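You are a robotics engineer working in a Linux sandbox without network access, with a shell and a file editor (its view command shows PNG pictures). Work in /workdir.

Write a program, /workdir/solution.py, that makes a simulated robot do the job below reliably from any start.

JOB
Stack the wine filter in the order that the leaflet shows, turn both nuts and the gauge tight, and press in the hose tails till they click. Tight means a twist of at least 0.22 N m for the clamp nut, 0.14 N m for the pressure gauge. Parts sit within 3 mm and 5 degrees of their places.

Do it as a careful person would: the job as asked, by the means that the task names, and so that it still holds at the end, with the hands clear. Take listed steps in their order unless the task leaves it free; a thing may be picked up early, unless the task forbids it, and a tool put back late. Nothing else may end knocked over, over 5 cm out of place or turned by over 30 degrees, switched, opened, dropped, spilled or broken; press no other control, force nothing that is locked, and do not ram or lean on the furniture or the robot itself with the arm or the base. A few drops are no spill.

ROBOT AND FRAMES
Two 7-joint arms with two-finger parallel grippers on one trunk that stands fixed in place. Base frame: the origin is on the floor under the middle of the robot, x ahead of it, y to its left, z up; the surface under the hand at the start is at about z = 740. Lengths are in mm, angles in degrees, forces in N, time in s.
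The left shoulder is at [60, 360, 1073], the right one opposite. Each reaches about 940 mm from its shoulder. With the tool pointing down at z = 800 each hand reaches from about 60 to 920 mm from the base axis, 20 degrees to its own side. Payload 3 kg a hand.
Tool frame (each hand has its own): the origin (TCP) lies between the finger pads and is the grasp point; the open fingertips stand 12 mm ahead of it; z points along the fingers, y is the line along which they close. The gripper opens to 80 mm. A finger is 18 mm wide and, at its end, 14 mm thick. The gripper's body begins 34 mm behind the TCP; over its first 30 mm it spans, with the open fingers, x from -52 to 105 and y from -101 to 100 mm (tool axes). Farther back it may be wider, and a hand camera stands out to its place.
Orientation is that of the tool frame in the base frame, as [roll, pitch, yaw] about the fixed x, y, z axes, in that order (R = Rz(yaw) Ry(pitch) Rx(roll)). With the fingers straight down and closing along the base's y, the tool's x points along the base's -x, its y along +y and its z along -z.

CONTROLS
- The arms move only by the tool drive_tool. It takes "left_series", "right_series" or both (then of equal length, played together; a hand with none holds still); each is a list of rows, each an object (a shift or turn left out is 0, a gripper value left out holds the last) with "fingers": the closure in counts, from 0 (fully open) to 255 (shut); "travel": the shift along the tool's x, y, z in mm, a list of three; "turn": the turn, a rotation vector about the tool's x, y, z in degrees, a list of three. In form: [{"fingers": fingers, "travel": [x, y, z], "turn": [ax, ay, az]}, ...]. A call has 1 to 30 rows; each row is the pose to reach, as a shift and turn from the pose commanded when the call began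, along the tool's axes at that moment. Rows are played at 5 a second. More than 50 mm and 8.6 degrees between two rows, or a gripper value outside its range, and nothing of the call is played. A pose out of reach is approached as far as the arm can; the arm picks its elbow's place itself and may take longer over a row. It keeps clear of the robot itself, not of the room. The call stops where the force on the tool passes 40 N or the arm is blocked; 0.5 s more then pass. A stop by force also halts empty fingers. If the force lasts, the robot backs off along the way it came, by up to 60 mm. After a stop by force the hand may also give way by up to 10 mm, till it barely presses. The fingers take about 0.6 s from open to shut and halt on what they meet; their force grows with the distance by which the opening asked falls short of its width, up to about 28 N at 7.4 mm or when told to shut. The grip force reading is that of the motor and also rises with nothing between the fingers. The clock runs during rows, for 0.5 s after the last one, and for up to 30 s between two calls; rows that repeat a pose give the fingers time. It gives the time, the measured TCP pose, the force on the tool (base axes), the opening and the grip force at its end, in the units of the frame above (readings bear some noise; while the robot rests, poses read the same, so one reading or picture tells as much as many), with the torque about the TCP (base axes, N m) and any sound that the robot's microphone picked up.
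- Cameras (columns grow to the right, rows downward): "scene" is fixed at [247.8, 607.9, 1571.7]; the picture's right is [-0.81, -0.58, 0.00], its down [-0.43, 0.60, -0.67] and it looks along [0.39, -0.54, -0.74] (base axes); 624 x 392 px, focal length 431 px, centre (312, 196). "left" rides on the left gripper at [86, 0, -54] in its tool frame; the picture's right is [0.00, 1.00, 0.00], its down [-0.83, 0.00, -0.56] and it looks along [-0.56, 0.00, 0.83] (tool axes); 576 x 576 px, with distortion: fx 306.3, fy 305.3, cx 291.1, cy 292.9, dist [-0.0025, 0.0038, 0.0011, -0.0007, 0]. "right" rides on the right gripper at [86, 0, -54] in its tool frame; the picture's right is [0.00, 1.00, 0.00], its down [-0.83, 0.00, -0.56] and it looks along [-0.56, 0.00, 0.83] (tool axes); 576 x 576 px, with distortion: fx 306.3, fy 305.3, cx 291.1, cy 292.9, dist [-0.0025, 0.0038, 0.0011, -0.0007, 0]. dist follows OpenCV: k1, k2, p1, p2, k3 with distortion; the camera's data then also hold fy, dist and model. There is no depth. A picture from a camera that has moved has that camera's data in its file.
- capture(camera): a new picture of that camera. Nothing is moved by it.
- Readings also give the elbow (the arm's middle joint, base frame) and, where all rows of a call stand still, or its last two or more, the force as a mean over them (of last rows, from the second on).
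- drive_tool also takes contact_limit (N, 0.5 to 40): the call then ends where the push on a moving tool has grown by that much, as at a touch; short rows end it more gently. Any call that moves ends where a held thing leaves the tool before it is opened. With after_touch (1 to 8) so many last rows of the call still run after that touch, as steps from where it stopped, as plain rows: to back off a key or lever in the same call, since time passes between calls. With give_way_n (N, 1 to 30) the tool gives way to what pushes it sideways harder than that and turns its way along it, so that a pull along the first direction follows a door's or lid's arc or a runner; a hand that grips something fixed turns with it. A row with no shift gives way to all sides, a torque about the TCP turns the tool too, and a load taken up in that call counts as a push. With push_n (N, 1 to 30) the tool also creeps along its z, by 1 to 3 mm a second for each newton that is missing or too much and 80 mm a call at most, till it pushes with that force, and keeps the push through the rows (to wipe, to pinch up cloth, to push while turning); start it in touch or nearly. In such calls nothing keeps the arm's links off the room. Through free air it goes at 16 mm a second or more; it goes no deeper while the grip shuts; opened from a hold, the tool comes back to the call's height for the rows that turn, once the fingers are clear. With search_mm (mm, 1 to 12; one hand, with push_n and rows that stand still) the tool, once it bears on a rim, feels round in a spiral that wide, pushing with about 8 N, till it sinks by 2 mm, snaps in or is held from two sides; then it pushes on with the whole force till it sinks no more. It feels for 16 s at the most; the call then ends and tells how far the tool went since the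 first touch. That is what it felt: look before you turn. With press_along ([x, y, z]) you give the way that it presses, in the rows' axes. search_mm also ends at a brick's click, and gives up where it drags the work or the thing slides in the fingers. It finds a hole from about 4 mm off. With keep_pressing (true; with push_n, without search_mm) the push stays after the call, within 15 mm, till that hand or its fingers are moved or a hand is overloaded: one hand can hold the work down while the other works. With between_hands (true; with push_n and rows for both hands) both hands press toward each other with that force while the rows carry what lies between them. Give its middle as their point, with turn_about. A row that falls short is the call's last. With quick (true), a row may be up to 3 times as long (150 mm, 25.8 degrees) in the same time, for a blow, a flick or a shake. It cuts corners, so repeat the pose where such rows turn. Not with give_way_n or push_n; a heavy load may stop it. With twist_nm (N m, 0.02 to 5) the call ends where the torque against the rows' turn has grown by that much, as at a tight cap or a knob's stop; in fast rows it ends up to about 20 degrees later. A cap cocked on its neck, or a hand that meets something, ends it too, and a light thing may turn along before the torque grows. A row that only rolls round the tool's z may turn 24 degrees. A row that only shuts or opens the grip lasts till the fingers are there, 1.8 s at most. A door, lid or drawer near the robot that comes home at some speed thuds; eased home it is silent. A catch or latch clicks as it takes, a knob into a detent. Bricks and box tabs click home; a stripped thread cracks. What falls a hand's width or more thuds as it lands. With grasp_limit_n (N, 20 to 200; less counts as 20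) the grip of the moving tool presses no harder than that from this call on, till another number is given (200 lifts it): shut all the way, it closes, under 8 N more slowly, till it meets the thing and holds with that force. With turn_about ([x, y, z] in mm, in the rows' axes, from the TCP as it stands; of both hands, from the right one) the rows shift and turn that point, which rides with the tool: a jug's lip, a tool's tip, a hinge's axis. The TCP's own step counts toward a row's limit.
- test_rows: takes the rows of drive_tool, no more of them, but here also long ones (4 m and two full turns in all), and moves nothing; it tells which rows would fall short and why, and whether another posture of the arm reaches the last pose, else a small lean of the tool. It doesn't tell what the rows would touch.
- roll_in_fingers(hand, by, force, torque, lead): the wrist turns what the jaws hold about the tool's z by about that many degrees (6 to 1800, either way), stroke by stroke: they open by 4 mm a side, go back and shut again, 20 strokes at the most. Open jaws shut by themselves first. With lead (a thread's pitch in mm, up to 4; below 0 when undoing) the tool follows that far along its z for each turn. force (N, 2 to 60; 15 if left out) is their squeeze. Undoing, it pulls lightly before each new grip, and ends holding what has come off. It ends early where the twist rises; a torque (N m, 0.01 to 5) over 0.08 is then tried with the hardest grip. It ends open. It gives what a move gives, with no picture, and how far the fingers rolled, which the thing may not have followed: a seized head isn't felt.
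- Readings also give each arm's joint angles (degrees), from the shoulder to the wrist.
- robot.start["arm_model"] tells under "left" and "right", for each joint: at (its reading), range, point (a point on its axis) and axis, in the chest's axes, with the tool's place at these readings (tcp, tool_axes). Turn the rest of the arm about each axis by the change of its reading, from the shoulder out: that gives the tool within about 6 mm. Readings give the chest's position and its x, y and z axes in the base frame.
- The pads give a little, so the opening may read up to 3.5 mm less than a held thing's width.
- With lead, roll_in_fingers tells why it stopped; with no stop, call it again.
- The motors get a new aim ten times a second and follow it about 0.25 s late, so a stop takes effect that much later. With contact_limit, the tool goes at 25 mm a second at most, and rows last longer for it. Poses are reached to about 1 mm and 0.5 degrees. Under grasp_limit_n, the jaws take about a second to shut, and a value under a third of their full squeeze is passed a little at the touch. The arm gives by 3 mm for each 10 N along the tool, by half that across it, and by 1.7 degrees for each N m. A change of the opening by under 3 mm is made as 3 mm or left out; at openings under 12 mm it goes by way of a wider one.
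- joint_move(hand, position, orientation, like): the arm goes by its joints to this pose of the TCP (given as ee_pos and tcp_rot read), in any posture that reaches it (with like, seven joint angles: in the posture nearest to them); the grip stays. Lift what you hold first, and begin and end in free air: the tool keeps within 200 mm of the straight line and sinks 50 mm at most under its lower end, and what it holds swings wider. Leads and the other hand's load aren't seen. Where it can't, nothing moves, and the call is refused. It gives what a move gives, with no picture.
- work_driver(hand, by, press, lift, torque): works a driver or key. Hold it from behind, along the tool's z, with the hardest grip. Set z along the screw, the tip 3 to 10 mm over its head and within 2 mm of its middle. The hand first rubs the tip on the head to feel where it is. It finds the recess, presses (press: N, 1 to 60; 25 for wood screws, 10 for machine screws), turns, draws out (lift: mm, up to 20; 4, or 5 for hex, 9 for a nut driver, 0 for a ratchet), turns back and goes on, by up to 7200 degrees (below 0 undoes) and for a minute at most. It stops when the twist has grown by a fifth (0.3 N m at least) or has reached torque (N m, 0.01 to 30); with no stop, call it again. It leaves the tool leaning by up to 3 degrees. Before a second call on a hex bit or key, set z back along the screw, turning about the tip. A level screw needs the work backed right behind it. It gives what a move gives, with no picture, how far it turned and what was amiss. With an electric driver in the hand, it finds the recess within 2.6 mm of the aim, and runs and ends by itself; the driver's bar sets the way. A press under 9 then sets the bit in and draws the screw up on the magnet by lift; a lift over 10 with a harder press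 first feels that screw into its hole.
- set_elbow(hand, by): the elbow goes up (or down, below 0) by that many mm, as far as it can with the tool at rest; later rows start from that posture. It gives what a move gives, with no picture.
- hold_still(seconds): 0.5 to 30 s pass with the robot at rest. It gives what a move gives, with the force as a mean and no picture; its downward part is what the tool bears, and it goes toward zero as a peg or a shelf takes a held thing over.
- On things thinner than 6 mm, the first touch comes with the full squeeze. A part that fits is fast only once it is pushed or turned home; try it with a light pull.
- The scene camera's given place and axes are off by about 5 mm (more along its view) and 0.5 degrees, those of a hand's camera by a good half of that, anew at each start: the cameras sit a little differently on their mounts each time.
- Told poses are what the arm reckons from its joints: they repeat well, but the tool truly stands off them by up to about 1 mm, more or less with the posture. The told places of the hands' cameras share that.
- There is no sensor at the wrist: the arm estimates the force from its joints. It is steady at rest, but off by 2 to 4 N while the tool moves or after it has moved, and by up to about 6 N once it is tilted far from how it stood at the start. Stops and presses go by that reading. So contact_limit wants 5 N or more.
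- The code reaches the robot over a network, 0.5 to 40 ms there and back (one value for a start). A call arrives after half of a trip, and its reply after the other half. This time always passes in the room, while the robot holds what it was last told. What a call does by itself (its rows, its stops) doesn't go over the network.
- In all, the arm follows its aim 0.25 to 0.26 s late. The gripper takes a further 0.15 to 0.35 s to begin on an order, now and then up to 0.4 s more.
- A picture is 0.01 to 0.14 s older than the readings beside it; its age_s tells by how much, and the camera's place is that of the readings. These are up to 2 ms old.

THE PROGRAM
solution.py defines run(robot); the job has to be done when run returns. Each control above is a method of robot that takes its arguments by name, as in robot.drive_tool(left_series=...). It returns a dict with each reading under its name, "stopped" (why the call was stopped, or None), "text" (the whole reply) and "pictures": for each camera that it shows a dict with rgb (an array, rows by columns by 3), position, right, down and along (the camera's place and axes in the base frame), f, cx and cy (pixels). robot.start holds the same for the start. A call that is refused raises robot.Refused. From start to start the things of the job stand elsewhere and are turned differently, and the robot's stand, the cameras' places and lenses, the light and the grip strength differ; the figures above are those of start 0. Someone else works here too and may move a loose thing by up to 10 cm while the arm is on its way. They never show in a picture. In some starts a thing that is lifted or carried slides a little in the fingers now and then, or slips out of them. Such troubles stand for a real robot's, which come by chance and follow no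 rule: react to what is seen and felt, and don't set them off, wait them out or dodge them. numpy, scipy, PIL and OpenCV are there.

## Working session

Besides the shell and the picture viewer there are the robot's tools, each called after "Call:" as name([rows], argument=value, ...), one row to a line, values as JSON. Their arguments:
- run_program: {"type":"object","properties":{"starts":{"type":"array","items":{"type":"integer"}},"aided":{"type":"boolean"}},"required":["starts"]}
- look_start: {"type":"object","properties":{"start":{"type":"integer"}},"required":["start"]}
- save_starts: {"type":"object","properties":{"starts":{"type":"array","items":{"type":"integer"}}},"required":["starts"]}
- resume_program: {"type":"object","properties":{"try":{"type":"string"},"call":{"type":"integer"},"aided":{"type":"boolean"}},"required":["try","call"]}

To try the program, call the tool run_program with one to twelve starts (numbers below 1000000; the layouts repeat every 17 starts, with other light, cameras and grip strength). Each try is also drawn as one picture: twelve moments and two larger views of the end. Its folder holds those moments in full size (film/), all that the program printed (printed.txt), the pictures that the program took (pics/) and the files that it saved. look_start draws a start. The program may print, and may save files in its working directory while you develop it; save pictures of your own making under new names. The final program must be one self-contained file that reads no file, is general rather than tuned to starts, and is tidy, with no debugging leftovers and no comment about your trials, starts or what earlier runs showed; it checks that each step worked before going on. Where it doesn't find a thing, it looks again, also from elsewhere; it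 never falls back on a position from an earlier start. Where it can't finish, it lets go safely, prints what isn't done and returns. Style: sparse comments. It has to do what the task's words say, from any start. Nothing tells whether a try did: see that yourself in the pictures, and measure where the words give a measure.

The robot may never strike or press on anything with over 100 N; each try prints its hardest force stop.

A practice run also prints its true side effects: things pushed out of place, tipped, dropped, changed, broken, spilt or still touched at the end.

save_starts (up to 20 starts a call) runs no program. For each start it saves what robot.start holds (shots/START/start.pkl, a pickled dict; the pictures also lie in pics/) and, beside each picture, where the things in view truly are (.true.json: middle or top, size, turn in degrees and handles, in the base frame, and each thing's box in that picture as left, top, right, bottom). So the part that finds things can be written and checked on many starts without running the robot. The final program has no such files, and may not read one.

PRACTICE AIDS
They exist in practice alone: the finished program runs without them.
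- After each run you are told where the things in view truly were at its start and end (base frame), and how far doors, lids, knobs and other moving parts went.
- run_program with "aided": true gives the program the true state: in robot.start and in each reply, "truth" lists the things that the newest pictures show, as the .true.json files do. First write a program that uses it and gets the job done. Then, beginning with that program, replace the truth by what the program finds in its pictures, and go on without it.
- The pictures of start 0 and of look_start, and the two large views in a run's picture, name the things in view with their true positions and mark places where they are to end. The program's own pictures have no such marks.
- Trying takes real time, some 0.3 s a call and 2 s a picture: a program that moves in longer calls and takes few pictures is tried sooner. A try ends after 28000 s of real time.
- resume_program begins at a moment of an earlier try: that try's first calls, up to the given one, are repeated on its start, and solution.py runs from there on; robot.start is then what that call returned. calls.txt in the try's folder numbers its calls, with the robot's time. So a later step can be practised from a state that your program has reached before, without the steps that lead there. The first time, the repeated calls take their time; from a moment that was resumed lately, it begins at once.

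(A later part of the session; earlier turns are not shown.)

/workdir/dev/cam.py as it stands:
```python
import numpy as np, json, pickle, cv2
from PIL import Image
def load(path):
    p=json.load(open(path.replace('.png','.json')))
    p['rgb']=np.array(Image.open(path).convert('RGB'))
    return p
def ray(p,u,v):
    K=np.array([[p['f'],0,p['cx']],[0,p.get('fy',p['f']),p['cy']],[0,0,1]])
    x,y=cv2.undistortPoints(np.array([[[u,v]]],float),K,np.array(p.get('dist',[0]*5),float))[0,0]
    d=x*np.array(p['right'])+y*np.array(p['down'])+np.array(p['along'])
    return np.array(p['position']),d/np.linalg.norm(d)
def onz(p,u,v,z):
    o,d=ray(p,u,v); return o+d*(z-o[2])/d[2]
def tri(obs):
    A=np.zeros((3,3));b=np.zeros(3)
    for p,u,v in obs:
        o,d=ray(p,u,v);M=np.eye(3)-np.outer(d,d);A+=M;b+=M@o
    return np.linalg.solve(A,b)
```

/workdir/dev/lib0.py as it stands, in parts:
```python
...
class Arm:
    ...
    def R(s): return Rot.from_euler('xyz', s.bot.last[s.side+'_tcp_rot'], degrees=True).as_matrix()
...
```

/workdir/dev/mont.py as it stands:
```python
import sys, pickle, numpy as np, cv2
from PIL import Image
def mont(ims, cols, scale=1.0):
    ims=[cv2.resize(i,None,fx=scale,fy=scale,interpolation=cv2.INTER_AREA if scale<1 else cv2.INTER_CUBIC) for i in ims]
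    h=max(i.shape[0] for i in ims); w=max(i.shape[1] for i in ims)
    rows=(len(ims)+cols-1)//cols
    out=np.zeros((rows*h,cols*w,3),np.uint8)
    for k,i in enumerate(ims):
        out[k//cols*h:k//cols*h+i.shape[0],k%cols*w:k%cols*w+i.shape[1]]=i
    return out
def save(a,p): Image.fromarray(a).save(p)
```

Call:
run_program(starts=[0])

```text
start 0: the program ran to its end; ended at 87 s after 75 calls; force stops 0; side effects: none; picture: runs/004_start0/film.png
truly, at the start (base frame, mm): white filter disc middle [601.0, -385.0, 759.0], turned -90.0 degrees; blue filter plate middle [548.0, 311.0, 747.0], turned 15.0 degrees; white filter disc middle [664.0, -350.0, 759.0], turned -90.0 degrees; yellow filter plate middle [762.0, 24.0, 747.0], turned -90.0 degrees; black filter disc middle [601.0, -455.0, 759.0], turned -90.0 degrees; blue filter plate middle [542.0, 131.0, 747.0], turned 38.0 degrees; brown filter disc middle [601.0, -315.0, 759.0], turned -90.0 degrees; yellow filter plate middle [731.0, 376.0, 747.0], turned -104.0 degrees; brown filter disc middle [664.0, -420.0, 759.0], turned -90.0 degrees; head plate middle [796.0, -181.0, 753.0], turned -95.0 degrees; spacer middle [742.0, -420.0, 753.0], turned -162.0 degrees; spacer middle [854.0, -355.0, 748.0], turned 146.0 degrees; clamp nut middle [616.0, -611.0, 750.0], turned 69.0 degrees; clamp nut middle [508.0, -421.0, 750.0], turned -66.0 degrees; pressure gauge middle [746.0, -517.0, 760.0], turned 180.0 degrees; red hose tail middle [520.0, -287.0, 751.0], turned 16.0 degrees
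truly, at the end (base frame, mm): blue filter plate middle [548.0, 311.0, 747.0], turned 15.0 degrees; white filter disc middle [664.0, -350.0, 759.0], turned -90.0 degrees; yellow filter plate middle [762.0, 24.0, 747.0], turned -90.0 degrees; black filter disc middle [601.0, -455.0, 759.0], turned -90.0 degrees; blue filter plate middle [542.0, 131.0, 747.0], turned 38.0 degrees; yellow filter plate middle [731.0, 376.0, 747.0], turned -104.0 degrees; brown filter disc middle [664.0, -420.0, 759.0], turned -90.0 degrees; head plate middle [796.0, -181.0, 753.0], turned -95.0 degrees; spacer middle [742.0, -420.0, 753.0], turned -162.0 degrees; spacer middle [854.0, -355.0, 748.0], turned 146.0 degrees; clamp nut middle [616.0, -611.0, 750.0], turned 69.0 degrees; clamp nut middle [508.0, -421.0, 750.0], turned -66.0 degrees; pressure gauge middle [746.0, -517.0, 760.0], turned 180.0 degrees; green hose tail middle [859.0, -481.0, 751.0], turned 108.0 degrees; leaflet middle [973.0, -17.0, 873.0], turned -98.0 degrees; filter base middle [641.0, -50.0, 809.0], turned -90.0 degrees
right [640, -50, 790] [632. -50. 946.] [ 0.4 -0.5  1.1] None
right [640, -50, 790] [636. -57. 946.] [-0.8  0.4 -0.7] None
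right [640, -50, 790] [643. -58. 946.] [0.8 0.2 0.4] None
right [640, -50, 790] [559. -97. 927.] [-0.6  0.8 -0. ] None
right [640, -50, 790] [515. -50. 898.] [-0.3 -0.3  1.2] None
right [520, -287, 751] [ 568. -287.  806.] [-0.3 -0.3  0.4] None
right [520, -287, 751] [ 487. -287.  813.] [ 0.3 -0.8 -0.5] None
right [520, -287, 751] [ 537. -332.  806.] [0.9 0.1 0.1] None
right [508, -421, 750] [ 556. -421.  805.] [ 0.  -0.2  0.2] None
right [508, -421, 750] [ 475. -421.  812.] [-0.3  0.  -0.5] None
right [508, -421, 750] [ 525. -466.  805.] [-0.5  1.2  0.1] None
right [630, -400, 759] [ 678. -400.  814.] [ 0.3 -0.4 -0.7] None
right [630, -400, 759] [ 597. -400.  821.] [-0.   0.8 -0.1] None
right [630, -400, 759] [ 647. -445.  814.] [-0.4  1.   0.3] None
right [742, -420, 753] [ 790. -420.  808.] [ 0.5 -0.5  0.5] None
right [742, -420, 753] [ 709. -420.  815.] [0.2 1.4 0.1] None
right [742, -420, 753] [ 759. -465.  808.] [ 0.6 -0.1 -0. ] None
right [746, -517, 760] [ 794. -517.  815.] [ 0.8 -0.5 -1.2] None
right [746, -517, 760] [ 713. -517.  822.] [-0.5  1.6  0.7] None
right [746, -517, 760] [ 763. -562.  815.] [-0.5 -0.2 -0.1] None
right [796, -181, 753] [ 803. -181.  815.] [1.  1.6 0.7] None
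left [548, 311, 750] [588. 311. 828.] [-0.8 -1.1 -0.1] None
left [548, 311, 750] [568. 276. 828.] [0.5 0.  0.5] None
```

```bash
cd /workdir; python3 - <<'E'
import sys,glob; sys.path.insert(0,'dev')
from mont import *
fs=sorted(glob.glob('runs/004_start0/pics/*.png'))[3:]
for i,f in enumerate(fs): print(i,f.split('/')[-1],end='; ')
ims=[np.array(Image.open(f).convert('RGB'))[::-1,::-1] for f in fs]
save(mont(ims[:6],3),'view/a.png')
save(mont(ims[6:12],3),'view/b.png')
save(mont([i[200:500,140:440] for i in ims[12:]],6),'view/c.png')
E
```

```text
0 003_left.png; 1 006_left.png; 2 008_left.png; 3 010_left.png; 4 013_left.png; 5 015_left.png; 6 016_right.png; 7 021_right.png; 8 024_right.png; 9 026_right.png; 10 028_right.png; 11 031_right.png; 12 034_right.png; 13 036_right.png; 14 040_right.png; 15 044_right.png; 16 046_right.png; 17 050_right.png; 18 053_right.png; 19 055_right.png; 20 059_right.png; 21 063_right.png; 22 065_right.png; 23 069_right.png; 24 072_right.png; 25 074_right.png; 26 078_right.png; 27 082_right.png; 28 087_left.png; 29 089_left.png; 
```

View /workdir/view/a.png

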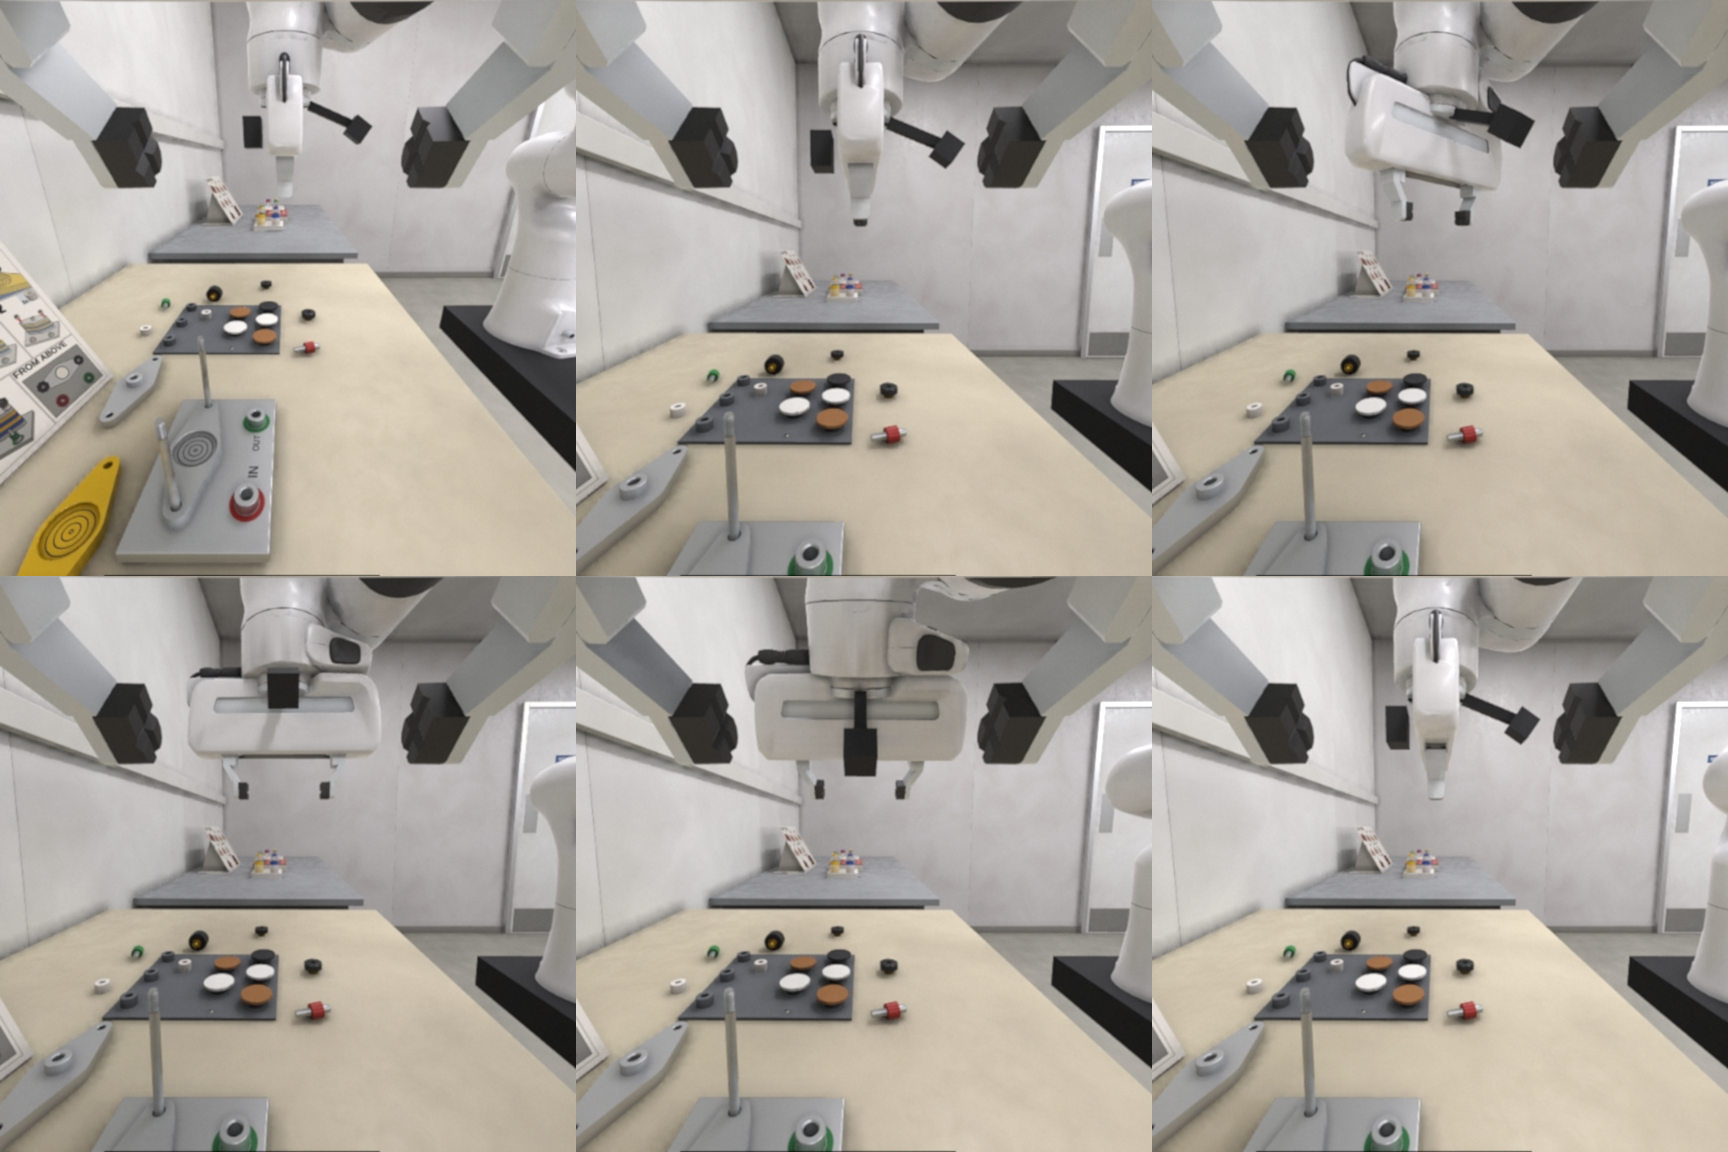

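View /workdir/view/b.png

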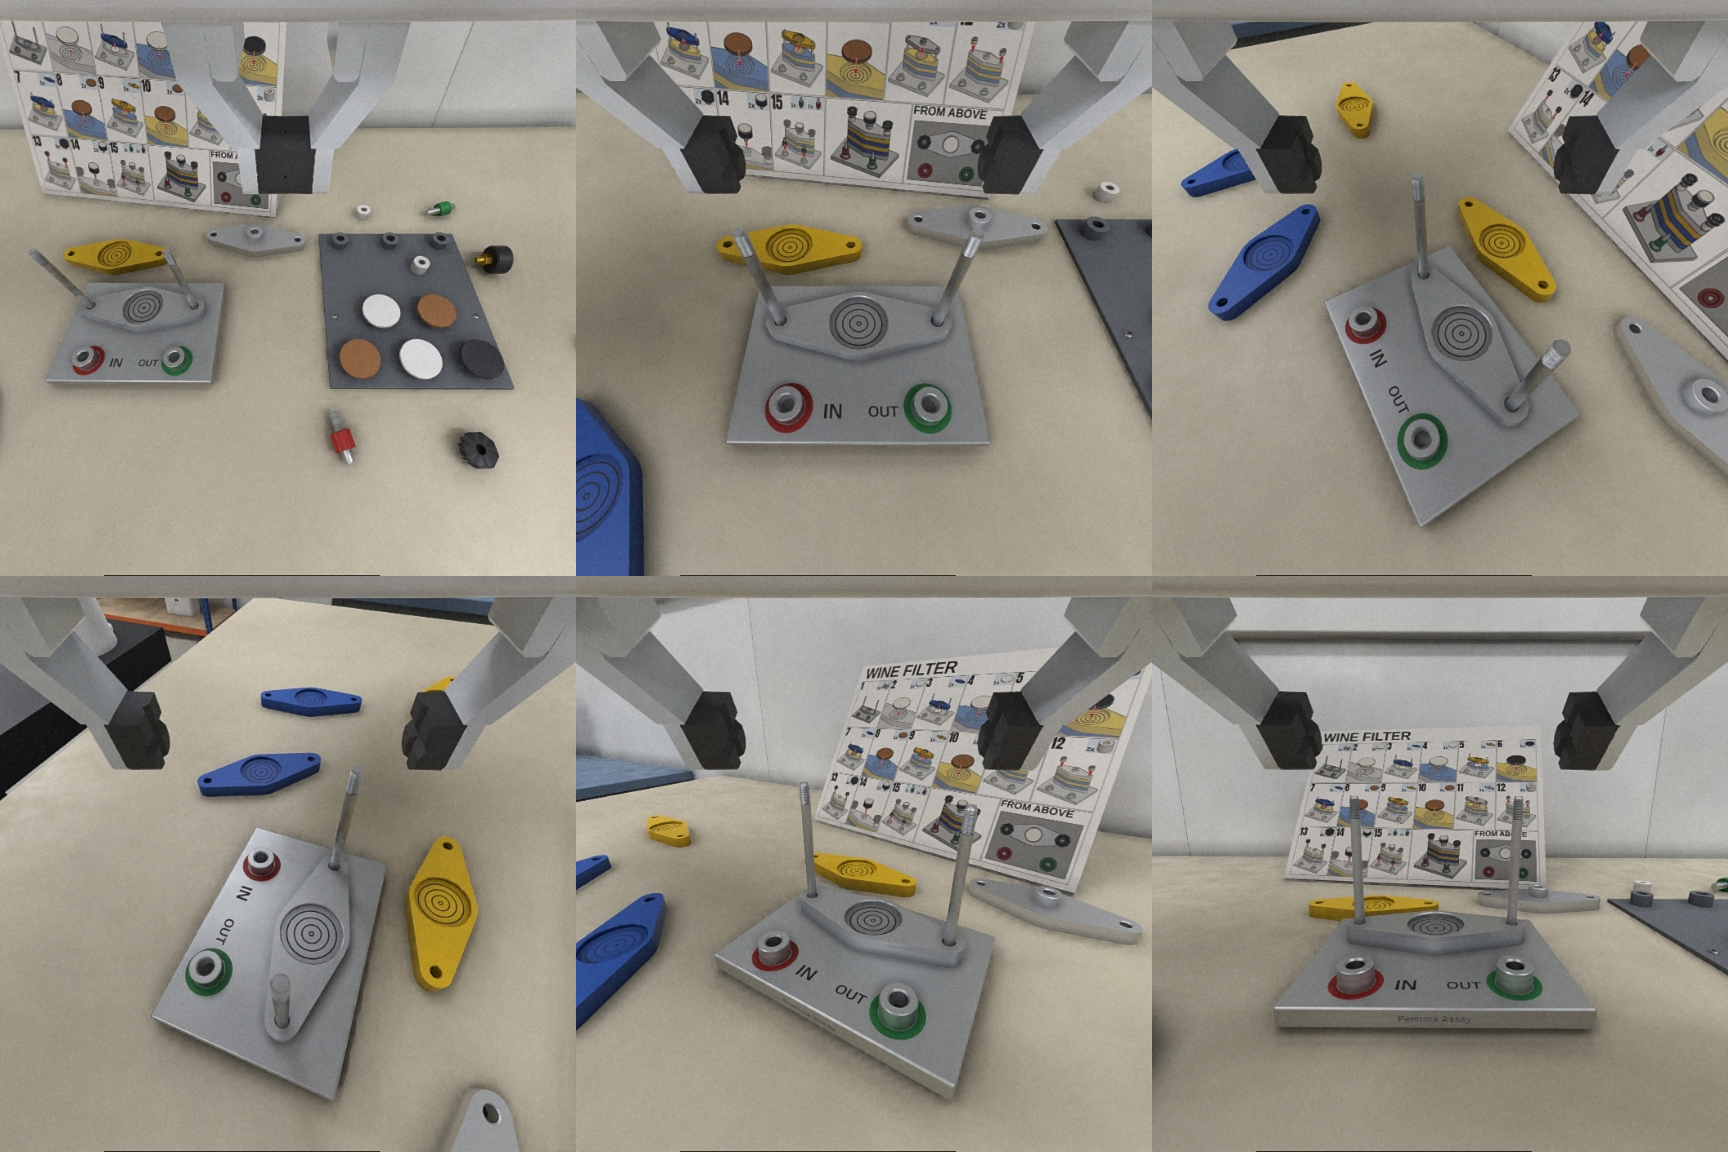

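View /workdir/view/c.png

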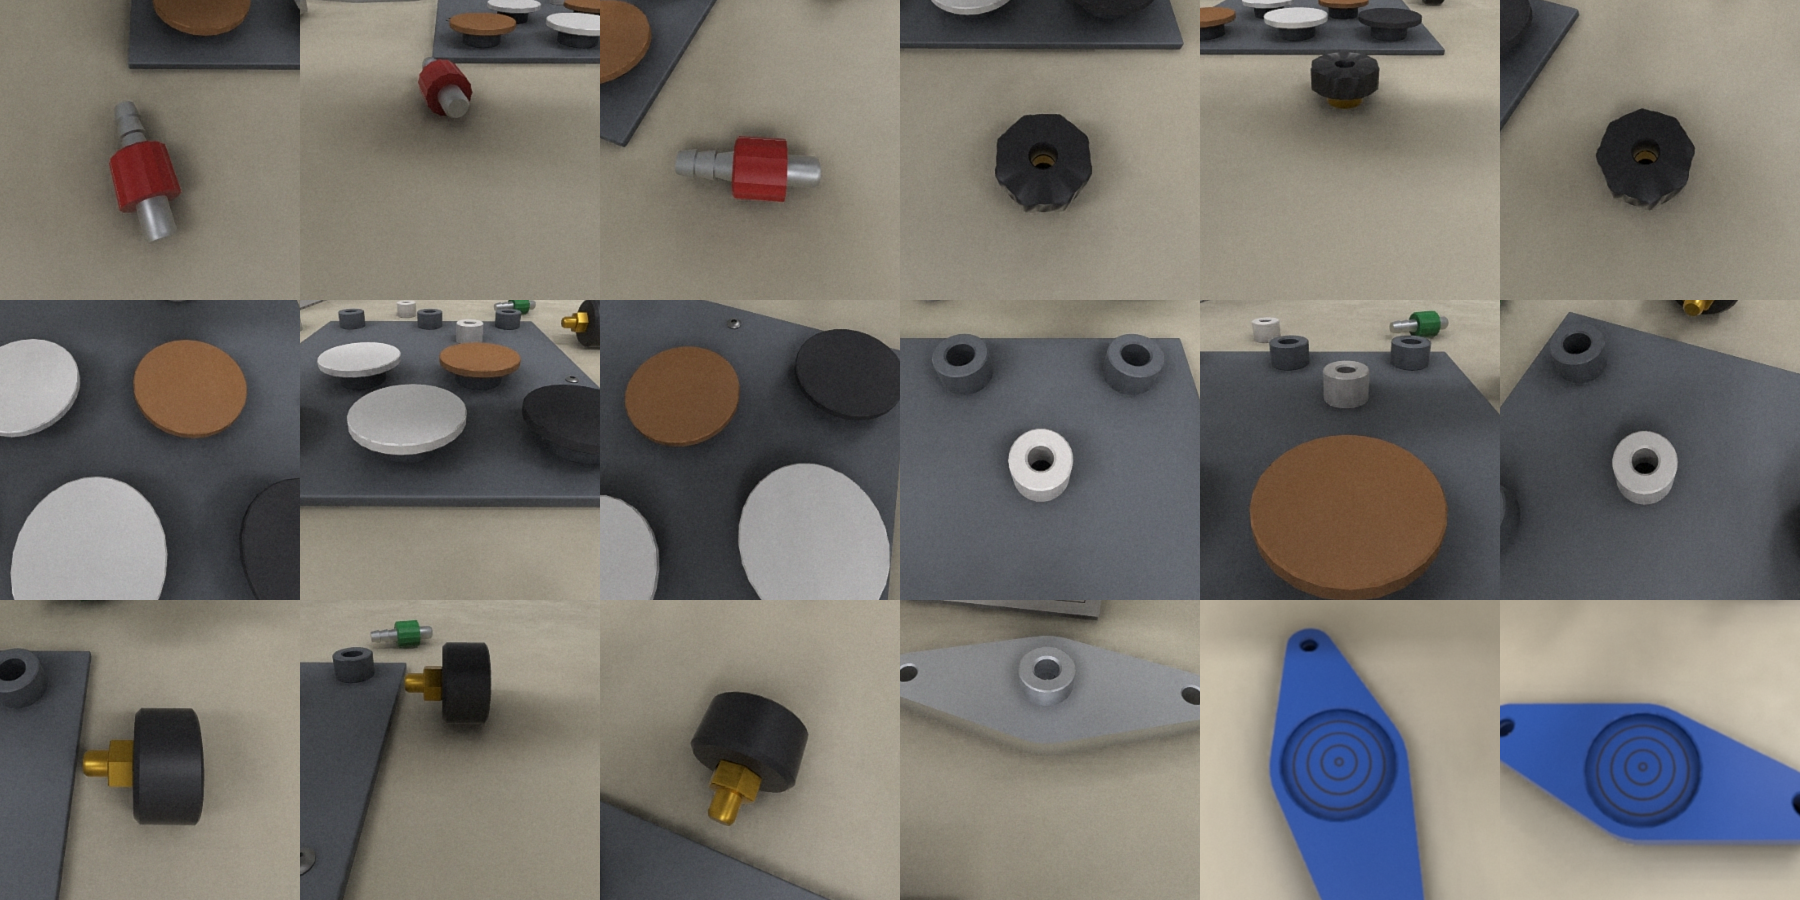

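```bash
cd /workdir; cat > dev/ba0.py <<'E'
import sys,glob,pickle; sys.path.insert(0,'dev')
from cam import *
from scipy.spatial.transform import Rotation as Rot
from scipy.optimize import least_squares
np.set_printoptions(precision=3,suppress=True,linewidth=150)
def camR(p):
    M=np.array([p['right'],p['down'],p['along']]).T; u,_,v=np.linalg.svd(M); return u@v
if __name__=='__main__':
  for i in range(8):
    s=pickle.load(open(f'shots/{i}/start.pkl','rb'))
    for h in('left','right'):
        p=s['pictures'][h]; R=Rot.from_euler('xyz',s[h+'_tcp_rot'],degrees=True).as_matrix()
        print(i,h,R.T@(p['position']-np.array(s[h+'_ee_pos'])),R.T@p['along'],R.T@p['right'],p['f'],p['fy'],p['cx'],p['cy'],p['dist'])
E
python3 dev/ba0.py
```

```text
0 left [ 83.7   0.1 -53.9] [-0.561 -0.     0.828] [0.001 1.    0.001] 306.3 305.3 291.1 292.9 [-0.003  0.004  0.001 -0.001  0.   ]
0 right [ 85.907   1.1   -53.45 ] [-0.561 -0.     0.828] [0.001 1.    0.001] 306.3 305.3 291.1 292.9 [-0.003  0.004  0.001 -0.001  0.   ]
1 left [ 84.7     0.147 -54.2  ] [-0.561  0.001  0.828] [ 0.001  1.    -0.001] 306.3 305.3 291.1 292.9 [-0.003  0.004  0.001 -0.001  0.   ]
1 right [ 86.094   1.    -53.65 ] [-0.561  0.001  0.828] [0.001 1.    0.   ] 306.3 305.3 291.1 292.9 [-0.003  0.004  0.001 -0.001  0.   ]
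2 left [ 84.698  -1.348 -53.9  ] [-0.563 -0.001  0.826] [-0.002  1.    -0.001] 306.3 305.3 291.1 292.9 [-0.003  0.004  0.001 -0.001  0.   ]
2 right [ 84.8   0.5 -53.6] [-0.563 -0.001  0.827] [-0.002  1.    -0.   ] 306.3 305.3 291.1 292.9 [-0.003  0.004  0.001 -0.001  0.   ]
3 left [ 84.4     0.347 -54.   ] [-0.561 -0.001  0.828] [0.    1.    0.002] 306.3 305.3 291.1 292.9 [-0.003  0.004  0.001 -0.001  0.   ]
3 right [ 86.101   0.65  -53.4  ] [-0.561 -0.001  0.828] [0.    1.    0.002] 306.3 305.3 291.1 292.9 [-0.003  0.004  0.001 -0.001  0.   ]
4 left [ 87.8  -1.7 -54.1] [-0.562 -0.002  0.827] [-0.001  1.     0.002] 306.3 305.3 291.1 292.9 [-0.003  0.004  0.001 -0.001  0.   ]
4 right [ 85.2  -1.3 -53.1] [-0.562 -0.002  0.827] [-0.001  1.     0.001] 306.3 305.3 291.1 292.9 [-0.003  0.004  0.001 -0.001  0.   ]
5 left [ 87.5  -0.8 -54.1] [-0.562 -0.     0.827] [-0.001  1.     0.   ] 306.3 305.3 291.1 292.9 [-0.003  0.004  0.001 -0.001  0.   ]
5 right [ 86.104  -1.193 -53.798] [-0.563 -0.001  0.827] [-0.002  1.    -0.   ] 306.3 305.3 291.1 292.9 [-0.003  0.004  0.001 -0.001  0.   ]
6 left [ 86.1   2.3 -54.4] [-0.562 -0.001  0.827] [-0.     1.     0.001] 306.3 305.3 291.1 292.9 [-0.003  0.004  0.001 -0.001  0.   ]
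6 right [ 87.393   0.3   -53.448] [-0.563 -0.001  0.827] [0.    1.    0.001] 306.3 305.3 291.1 292.9 [-0.003  0.004  0.001 -0.001  0.   ]
7 left [ 88.705   0.3   -54.255] [-0.562 -0.001  0.827] [-0.001  1.     0.001] 306.3 305.3 291.1 292.9 [-0.003  0.004  0.001 -0.001  0.   ]
7 right [ 86.7  -1.3 -53.4] [-0.562 -0.002  0.827] [-0.001  1.     0.001] 306.3 305.3 291.1 292.9 [-0.003  0.004  0.001 -0.001  0.   ]
```

```bash
cd /workdir; cat > dev/ba1.py <<'E'
import sys; sys.path.insert(0,'dev')
from ba0 import *
from scipy.sparse import lil_matrix
def tracks(P):
    sift=cv2.SIFT_create(contrastThreshold=0.015,enable_precise_upscale=True)
    F=[]
    for p in P:
        g=cv2.cvtColor(p['rgb'],cv2.COLOR_RGB2GRAY)
        m=np.full(g.shape,255,np.uint8); m[375:,:185]=0; m[375:,400:]=0; m[545:]=0;m[:4]=0
        k,d=sift.detectAndCompute(g,m); F.append((np.array([x.pt for x in k]),d))
    out=[]
    bf=cv2.BFMatcher()
    for i in range(len(P)):
        for j in range(i+1,len(P)):
            for a,b in bf.knnMatch(F[i][1],F[j][1],k=2):
                if a.distance<0.7*b.distance:
                    u,v=F[i][0][a.queryIdx],F[j][0][a.trainIdx]
                    o1,d1=ray(P[i],*u);o2,d2=ray(P[j],*v);n=np.cross(d1,d2)
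                    if np.linalg.norm(n)<0.1: continue
                    if abs((o2-o1)@n)/np.linalg.norm(n)<8:
                        X=tri([(P[i],*u),(P[j],*v)])
                        if 730<X[2]<1050 and (X-o1)@d1>60 and (X-o2)@d2>60 and X[0]<1200: out.append((i,j,*u,*v))
    return np.array(out)
def solve(P,T,free_k=False,sp=0.3,sr=0.04):
    n=len(P); R0=np.array([camR(p) for p in P]); t0=np.array([p['position'] for p in P])
    I,J=T[:,0].astype(int),T[:,1].astype(int)
    def parts(x):
        e=x[12:].reshape(n,6)
        R=Rot.from_rotvec(np.radians(e[:,3:])).as_matrix()@R0@Rot.from_rotvec(np.radians(x[3:6])).as_matrix()
        t=t0+R0@x[:3]+e[:,:3]
        return R,t,e
    def res(x):
        R,t,e=parts(x); p=P[0]
        K=np.array([[p['f']+x[6],0,p['cx']+x[8]],[0,p['fy']+x[7],p['cy']+x[9]],[0,0,1]]); D=np.array(p['dist'])+[x[10]/100,x[11]/100,0,0,0]
        def rays(uv,i):
            q=cv2.undistortPoints(uv.reshape(-1,1,2).copy(),K,D)[:,0]; d=np.c_[q,np.ones(len(q))]
            d=np.einsum('nij,nj->ni',R[i],d); return d/np.linalg.norm(d,axis=1)[:,None]
        a,b=rays(T[:,2:4],I),rays(T[:,4:6],J); B=t[J]-t[I]
        s=(np.cross(a,b)*B).sum(1)/np.sqrt((np.cross(B,a)**2).sum(1)+(np.cross(B,b)**2).sum(1))*306/0.25
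        s=np.sign(s)*np.sqrt(np.log1p(s**2/2)*2)
        return np.r_[s,x[:3]/4,x[3:6]/0.5,x[6:10]/(5 if free_k else 1e-3),x[10:12]/(1 if free_k else 1e-3),(e[:,:3]/sp).ravel(),(e[:,3:]/sr).ravel()]
    r=least_squares(res,np.zeros(12+6*n)); C=np.linalg.inv(r.jac.T@r.jac)
    print(len(T),'cost',r.cost,'\n',r.x[:12],'\n',np.sqrt(np.diag(C))[:12]); print(r.x[12:].reshape(n,6).std(0))
    return r.x,parts(r.x)
if __name__=='__main__':
    fs=[f for f in sorted(glob.glob('runs/004_start0/pics/*right.png'))]
    P=[load(f) for f in fs]; T=tracks(P)
    print(np.bincount(T[:,:2].astype(int).ravel()))
    x,(R,t,e)=solve(P,T); solve(P,T,True)
    pickle.dump({f:(R[i],t[i]) for i,f in enumerate(fs)},open('dev/poses004.pkl','wb'))
E
time python3 dev/ba1.py
```

```text
[ 71 145 238 119  43 221 232  23  61  17  37  18  22  43  44  27  18  48  23  13  22   8  27]
760 cost 861.797412237445 
 [-0.416  0.055  0.451 -0.008  0.259 -0.192 -0.    -0.     0.    -0.    -0.    -0.   ] 
 [0.168 0.314 0.326 0.039 0.033 0.031 0.001 0.001 0.001 0.001 0.001 0.001]
[0.132 0.148 0.18  0.019 0.019 0.013]
760 cost 859.221058951993 
 [-0.297 -0.     0.746  0.093  0.352 -0.192 -0.304 -0.284  0.683 -0.689 -0.105 -0.064] 
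 [0.183 0.335 0.405 0.076 0.055 0.032 0.376 0.409 0.33  0.443 0.325 0.343]
[0.121 0.14  0.17  0.018 0.017 0.013]
real	0m6.646s
user	0m9.176s
sys	0m0.579s
```

```bash
cd /workdir; cat > dev/meas.py <<'E'
import sys; sys.path.insert(0,'dev')
from ba0 import *
from mont import *
POS=pickle.load(open('dev/poses004.pkl','rb'))
def pic(n):
    f=f'runs/004_start0/pics/{n:03d}_right.png'; p=load(f); R,t=POS[f]
    p['right'],p['down'],p['along']=R.T; p['position']=t; return p
def proj(p,X):
    R=np.array([p['right'],p['down'],p['along']]); q=(X-np.array(p['position']))@R.T
    x,y=q[...,0]/q[...,2],q[...,1]/q[...,2]; k1,k2,p1,p2,k3=p['dist']; r=x*x+y*y; s=1+k1*r+k2*r*r
    return np.stack([p['f']*(x*s+2*p1*x*y+p2*(r+2*x*x))+p['cx'],p['fy']*(y*s+p1*(r+2*y*y)+2*p2*x*y)+p['cy']],-1)
def plane(p,o,a,b,ar,br,s=6,grid=10,gain=1.0):
    # a -> right, b -> up
    A,B=np.meshgrid(np.arange(ar[0],ar[1],1/s),np.arange(br[1],br[0],-1/s))
    uv=proj(p,np.array(o)+A[...,None]*np.array(a)+B[...,None]*np.array(b)).astype(np.float32)
    im=cv2.remap(p['rgb'],uv[...,0],uv[...,1],cv2.INTER_CUBIC); im=np.clip(255*(im/255.)**(1/gain),0,255).astype(np.uint8)
    ov=im.copy()
    for g in range(int(np.ceil(ar[0]/grid))*grid,int(ar[1]),grid):
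        c=int(round((g-ar[0])*s)); ov[:,c]=(0,255,255); cv2.putText(im,str(g),(c+2,12),0,0.4,(255,0,255))
    for g in range(int(np.ceil(br[0]/grid))*grid,int(br[1]),grid):
        c=min(int(round((br[1]-g)*s)),len(ov)-1); ov[c]=(0,255,255); cv2.putText(im,str(g),(0,c-2),0,0.4,(255,0,255))
    return cv2.addWeighted(im,0.75,ov,0.25,0)
E
python3 - <<'E'
import sys; sys.path.insert(0,'dev')
from meas import *
F=lambda u,v:(575-u,575-v)
print(tri([(pic(21),*F(858.5-576,323.5)),(pic(24),*F(1462-1152,334)),(pic(26),*F(311,934-576))]))
print(tri([(pic(21),*F(930-576,403)),(pic(24),*F(1422-1152,438)),(pic(26),*F(206,967-576)),(pic(28),*F(899-576,998-576))]))
o=[665,-50,740]
a=plane(pic(21),[665,-50,752],[0,-1,0],[1,0,0],(-105,105),(-100,50),4.4)
b=plane(pic(31),[665,-50,740],[0,-1,0],[0,0,1],(-105,105),(0,150),4.4)
c=plane(pic(21),[665,-50,764],[0,-1,0],[1,0,0],(-105,105),(-100,50),4.4)
d=plane(pic(31),[602,-50,740],[0,-1,0],[0,0,1],(-105,105),(-10,70),4.4)
save(mont([a,b,c,d],2),'view/a.png')
E
```

```text
[663.384 -48.027 765.381]
[ 598.603 -100.152  768.757]
```

View /workdir/view/a.png

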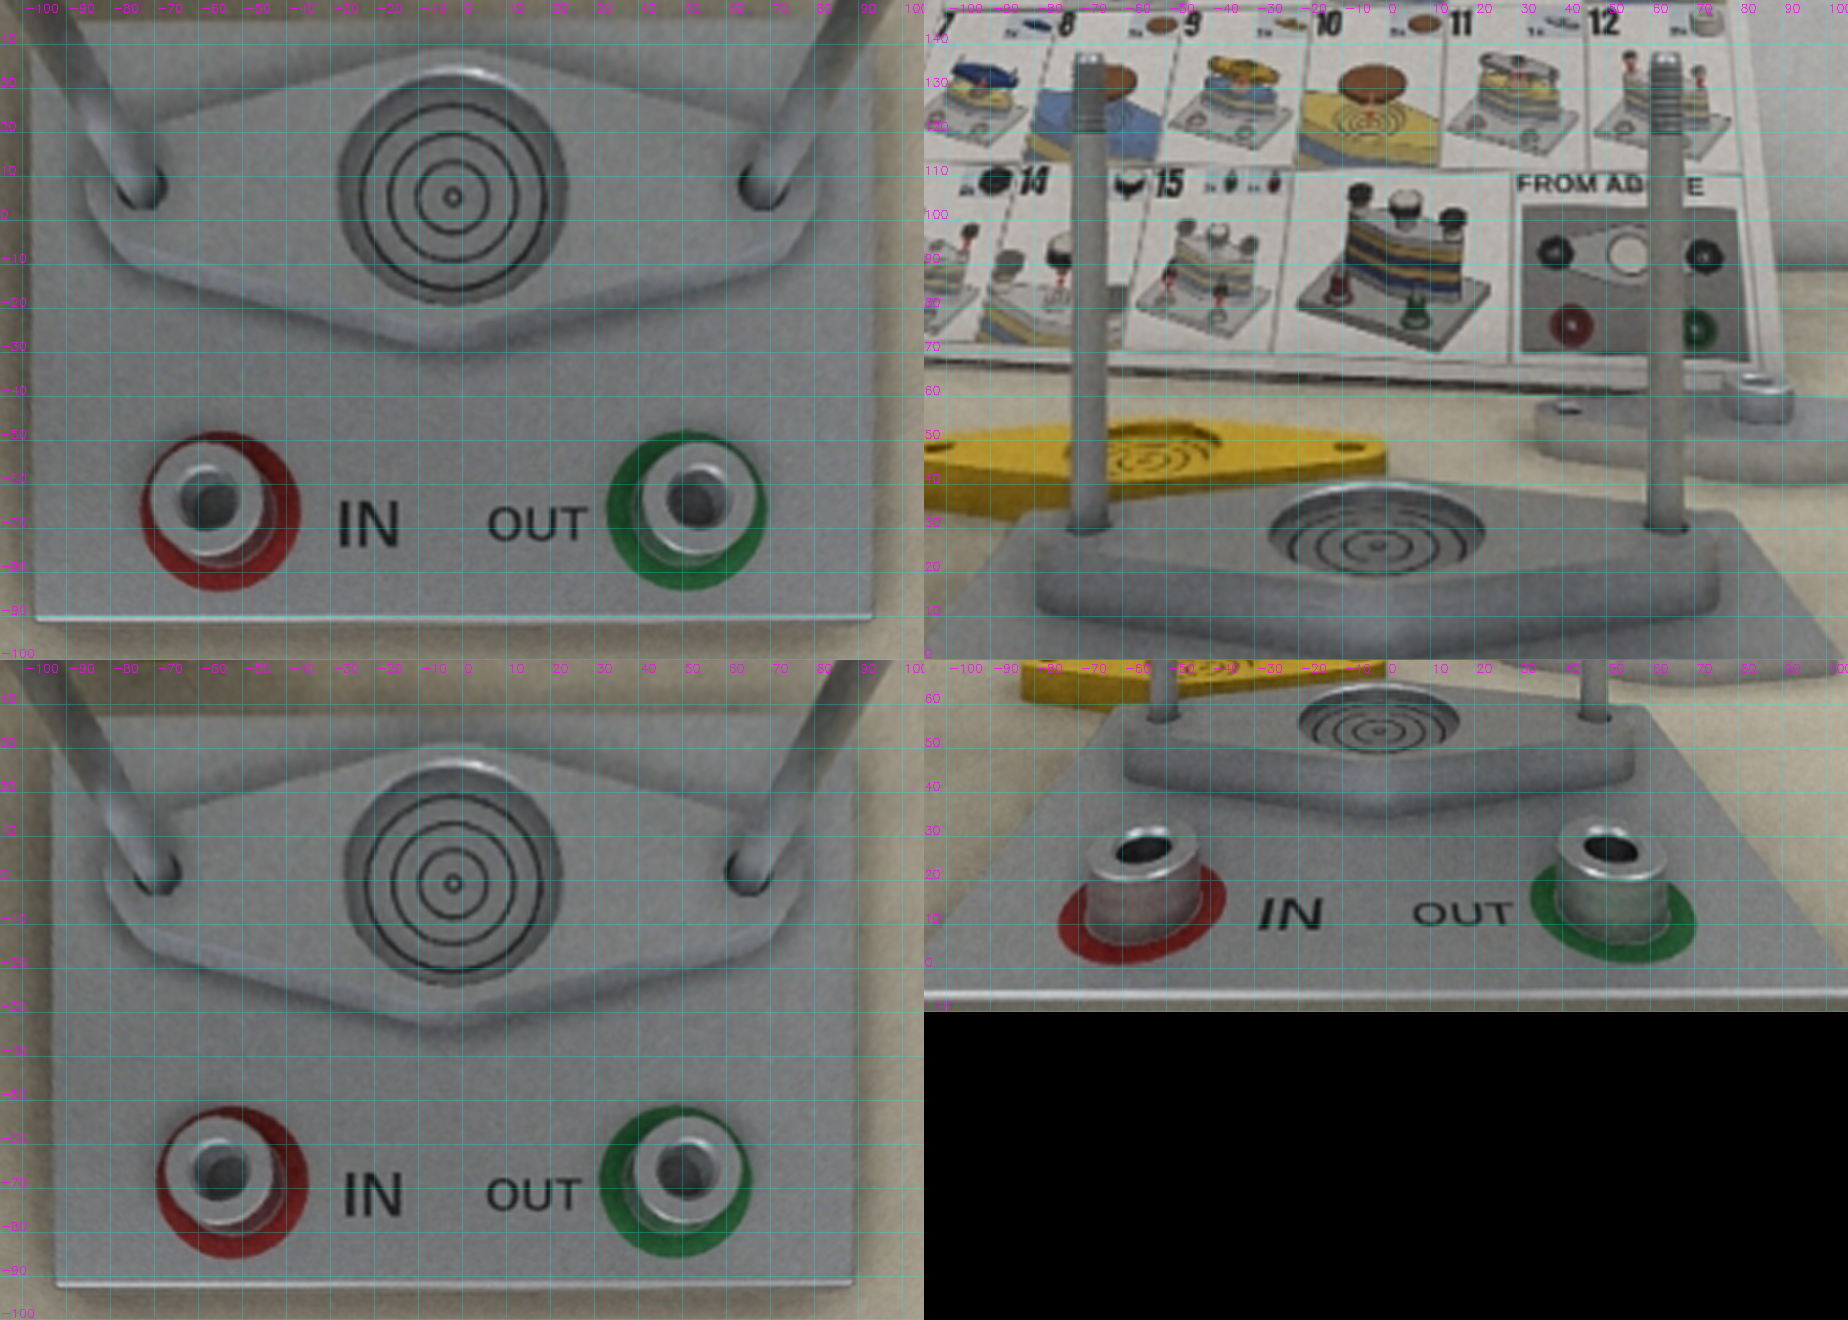

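```bash
cd /workdir; python3 - <<'E'
import sys; sys.path.insert(0,'dev')
from meas import *
def crop(n,u,v,h=75,s=4,g=1.4):
    im=pic(n)['rgb'][::-1,::-1][v-h:v+h,u-h:u+h]
    return cv2.resize((255*(im/255.)**(1/g)).astype(np.uint8),None,fx=s,fy=s,interpolation=cv2.INTER_CUBIC)
a=[plane(pic(40),[520,-287,751],[np.cos(np.radians(16)),np.sin(np.radians(16)),0],[-np.sin(np.radians(16)),np.cos(np.radians(16)),0],(-32,32),(-32,32),9,10,1.3),
plane(pic(72),[746,-517,760],[0,-1,0],[1,0,0],(-32,32),(-32,32),9,10,1.6),
plane(pic(46),[508,-421,740],[0,-1,0],[0,0,1],(-32,32),(-22,42),9,10,1.8),
plane(pic(44),[508,-421,760],[0,-1,0],[1,0,0],(-32,32),(-32,32),9,10,2.0),
plane(pic(63),[742,-420,761],[0,-1,0],[1,0,0],(-32,32),(-32,32),9,10,1.0),
cv2.resize(np.array(Image.open('runs/004_start0/pics/006_left.png'))[::-1,::-1][50:242,210:402],None,fx=3,fy=3,interpolation=cv2.INTER_CUBIC)]
save(mont(a,3),'view/a.png')
E
```

```text
(no output)
```

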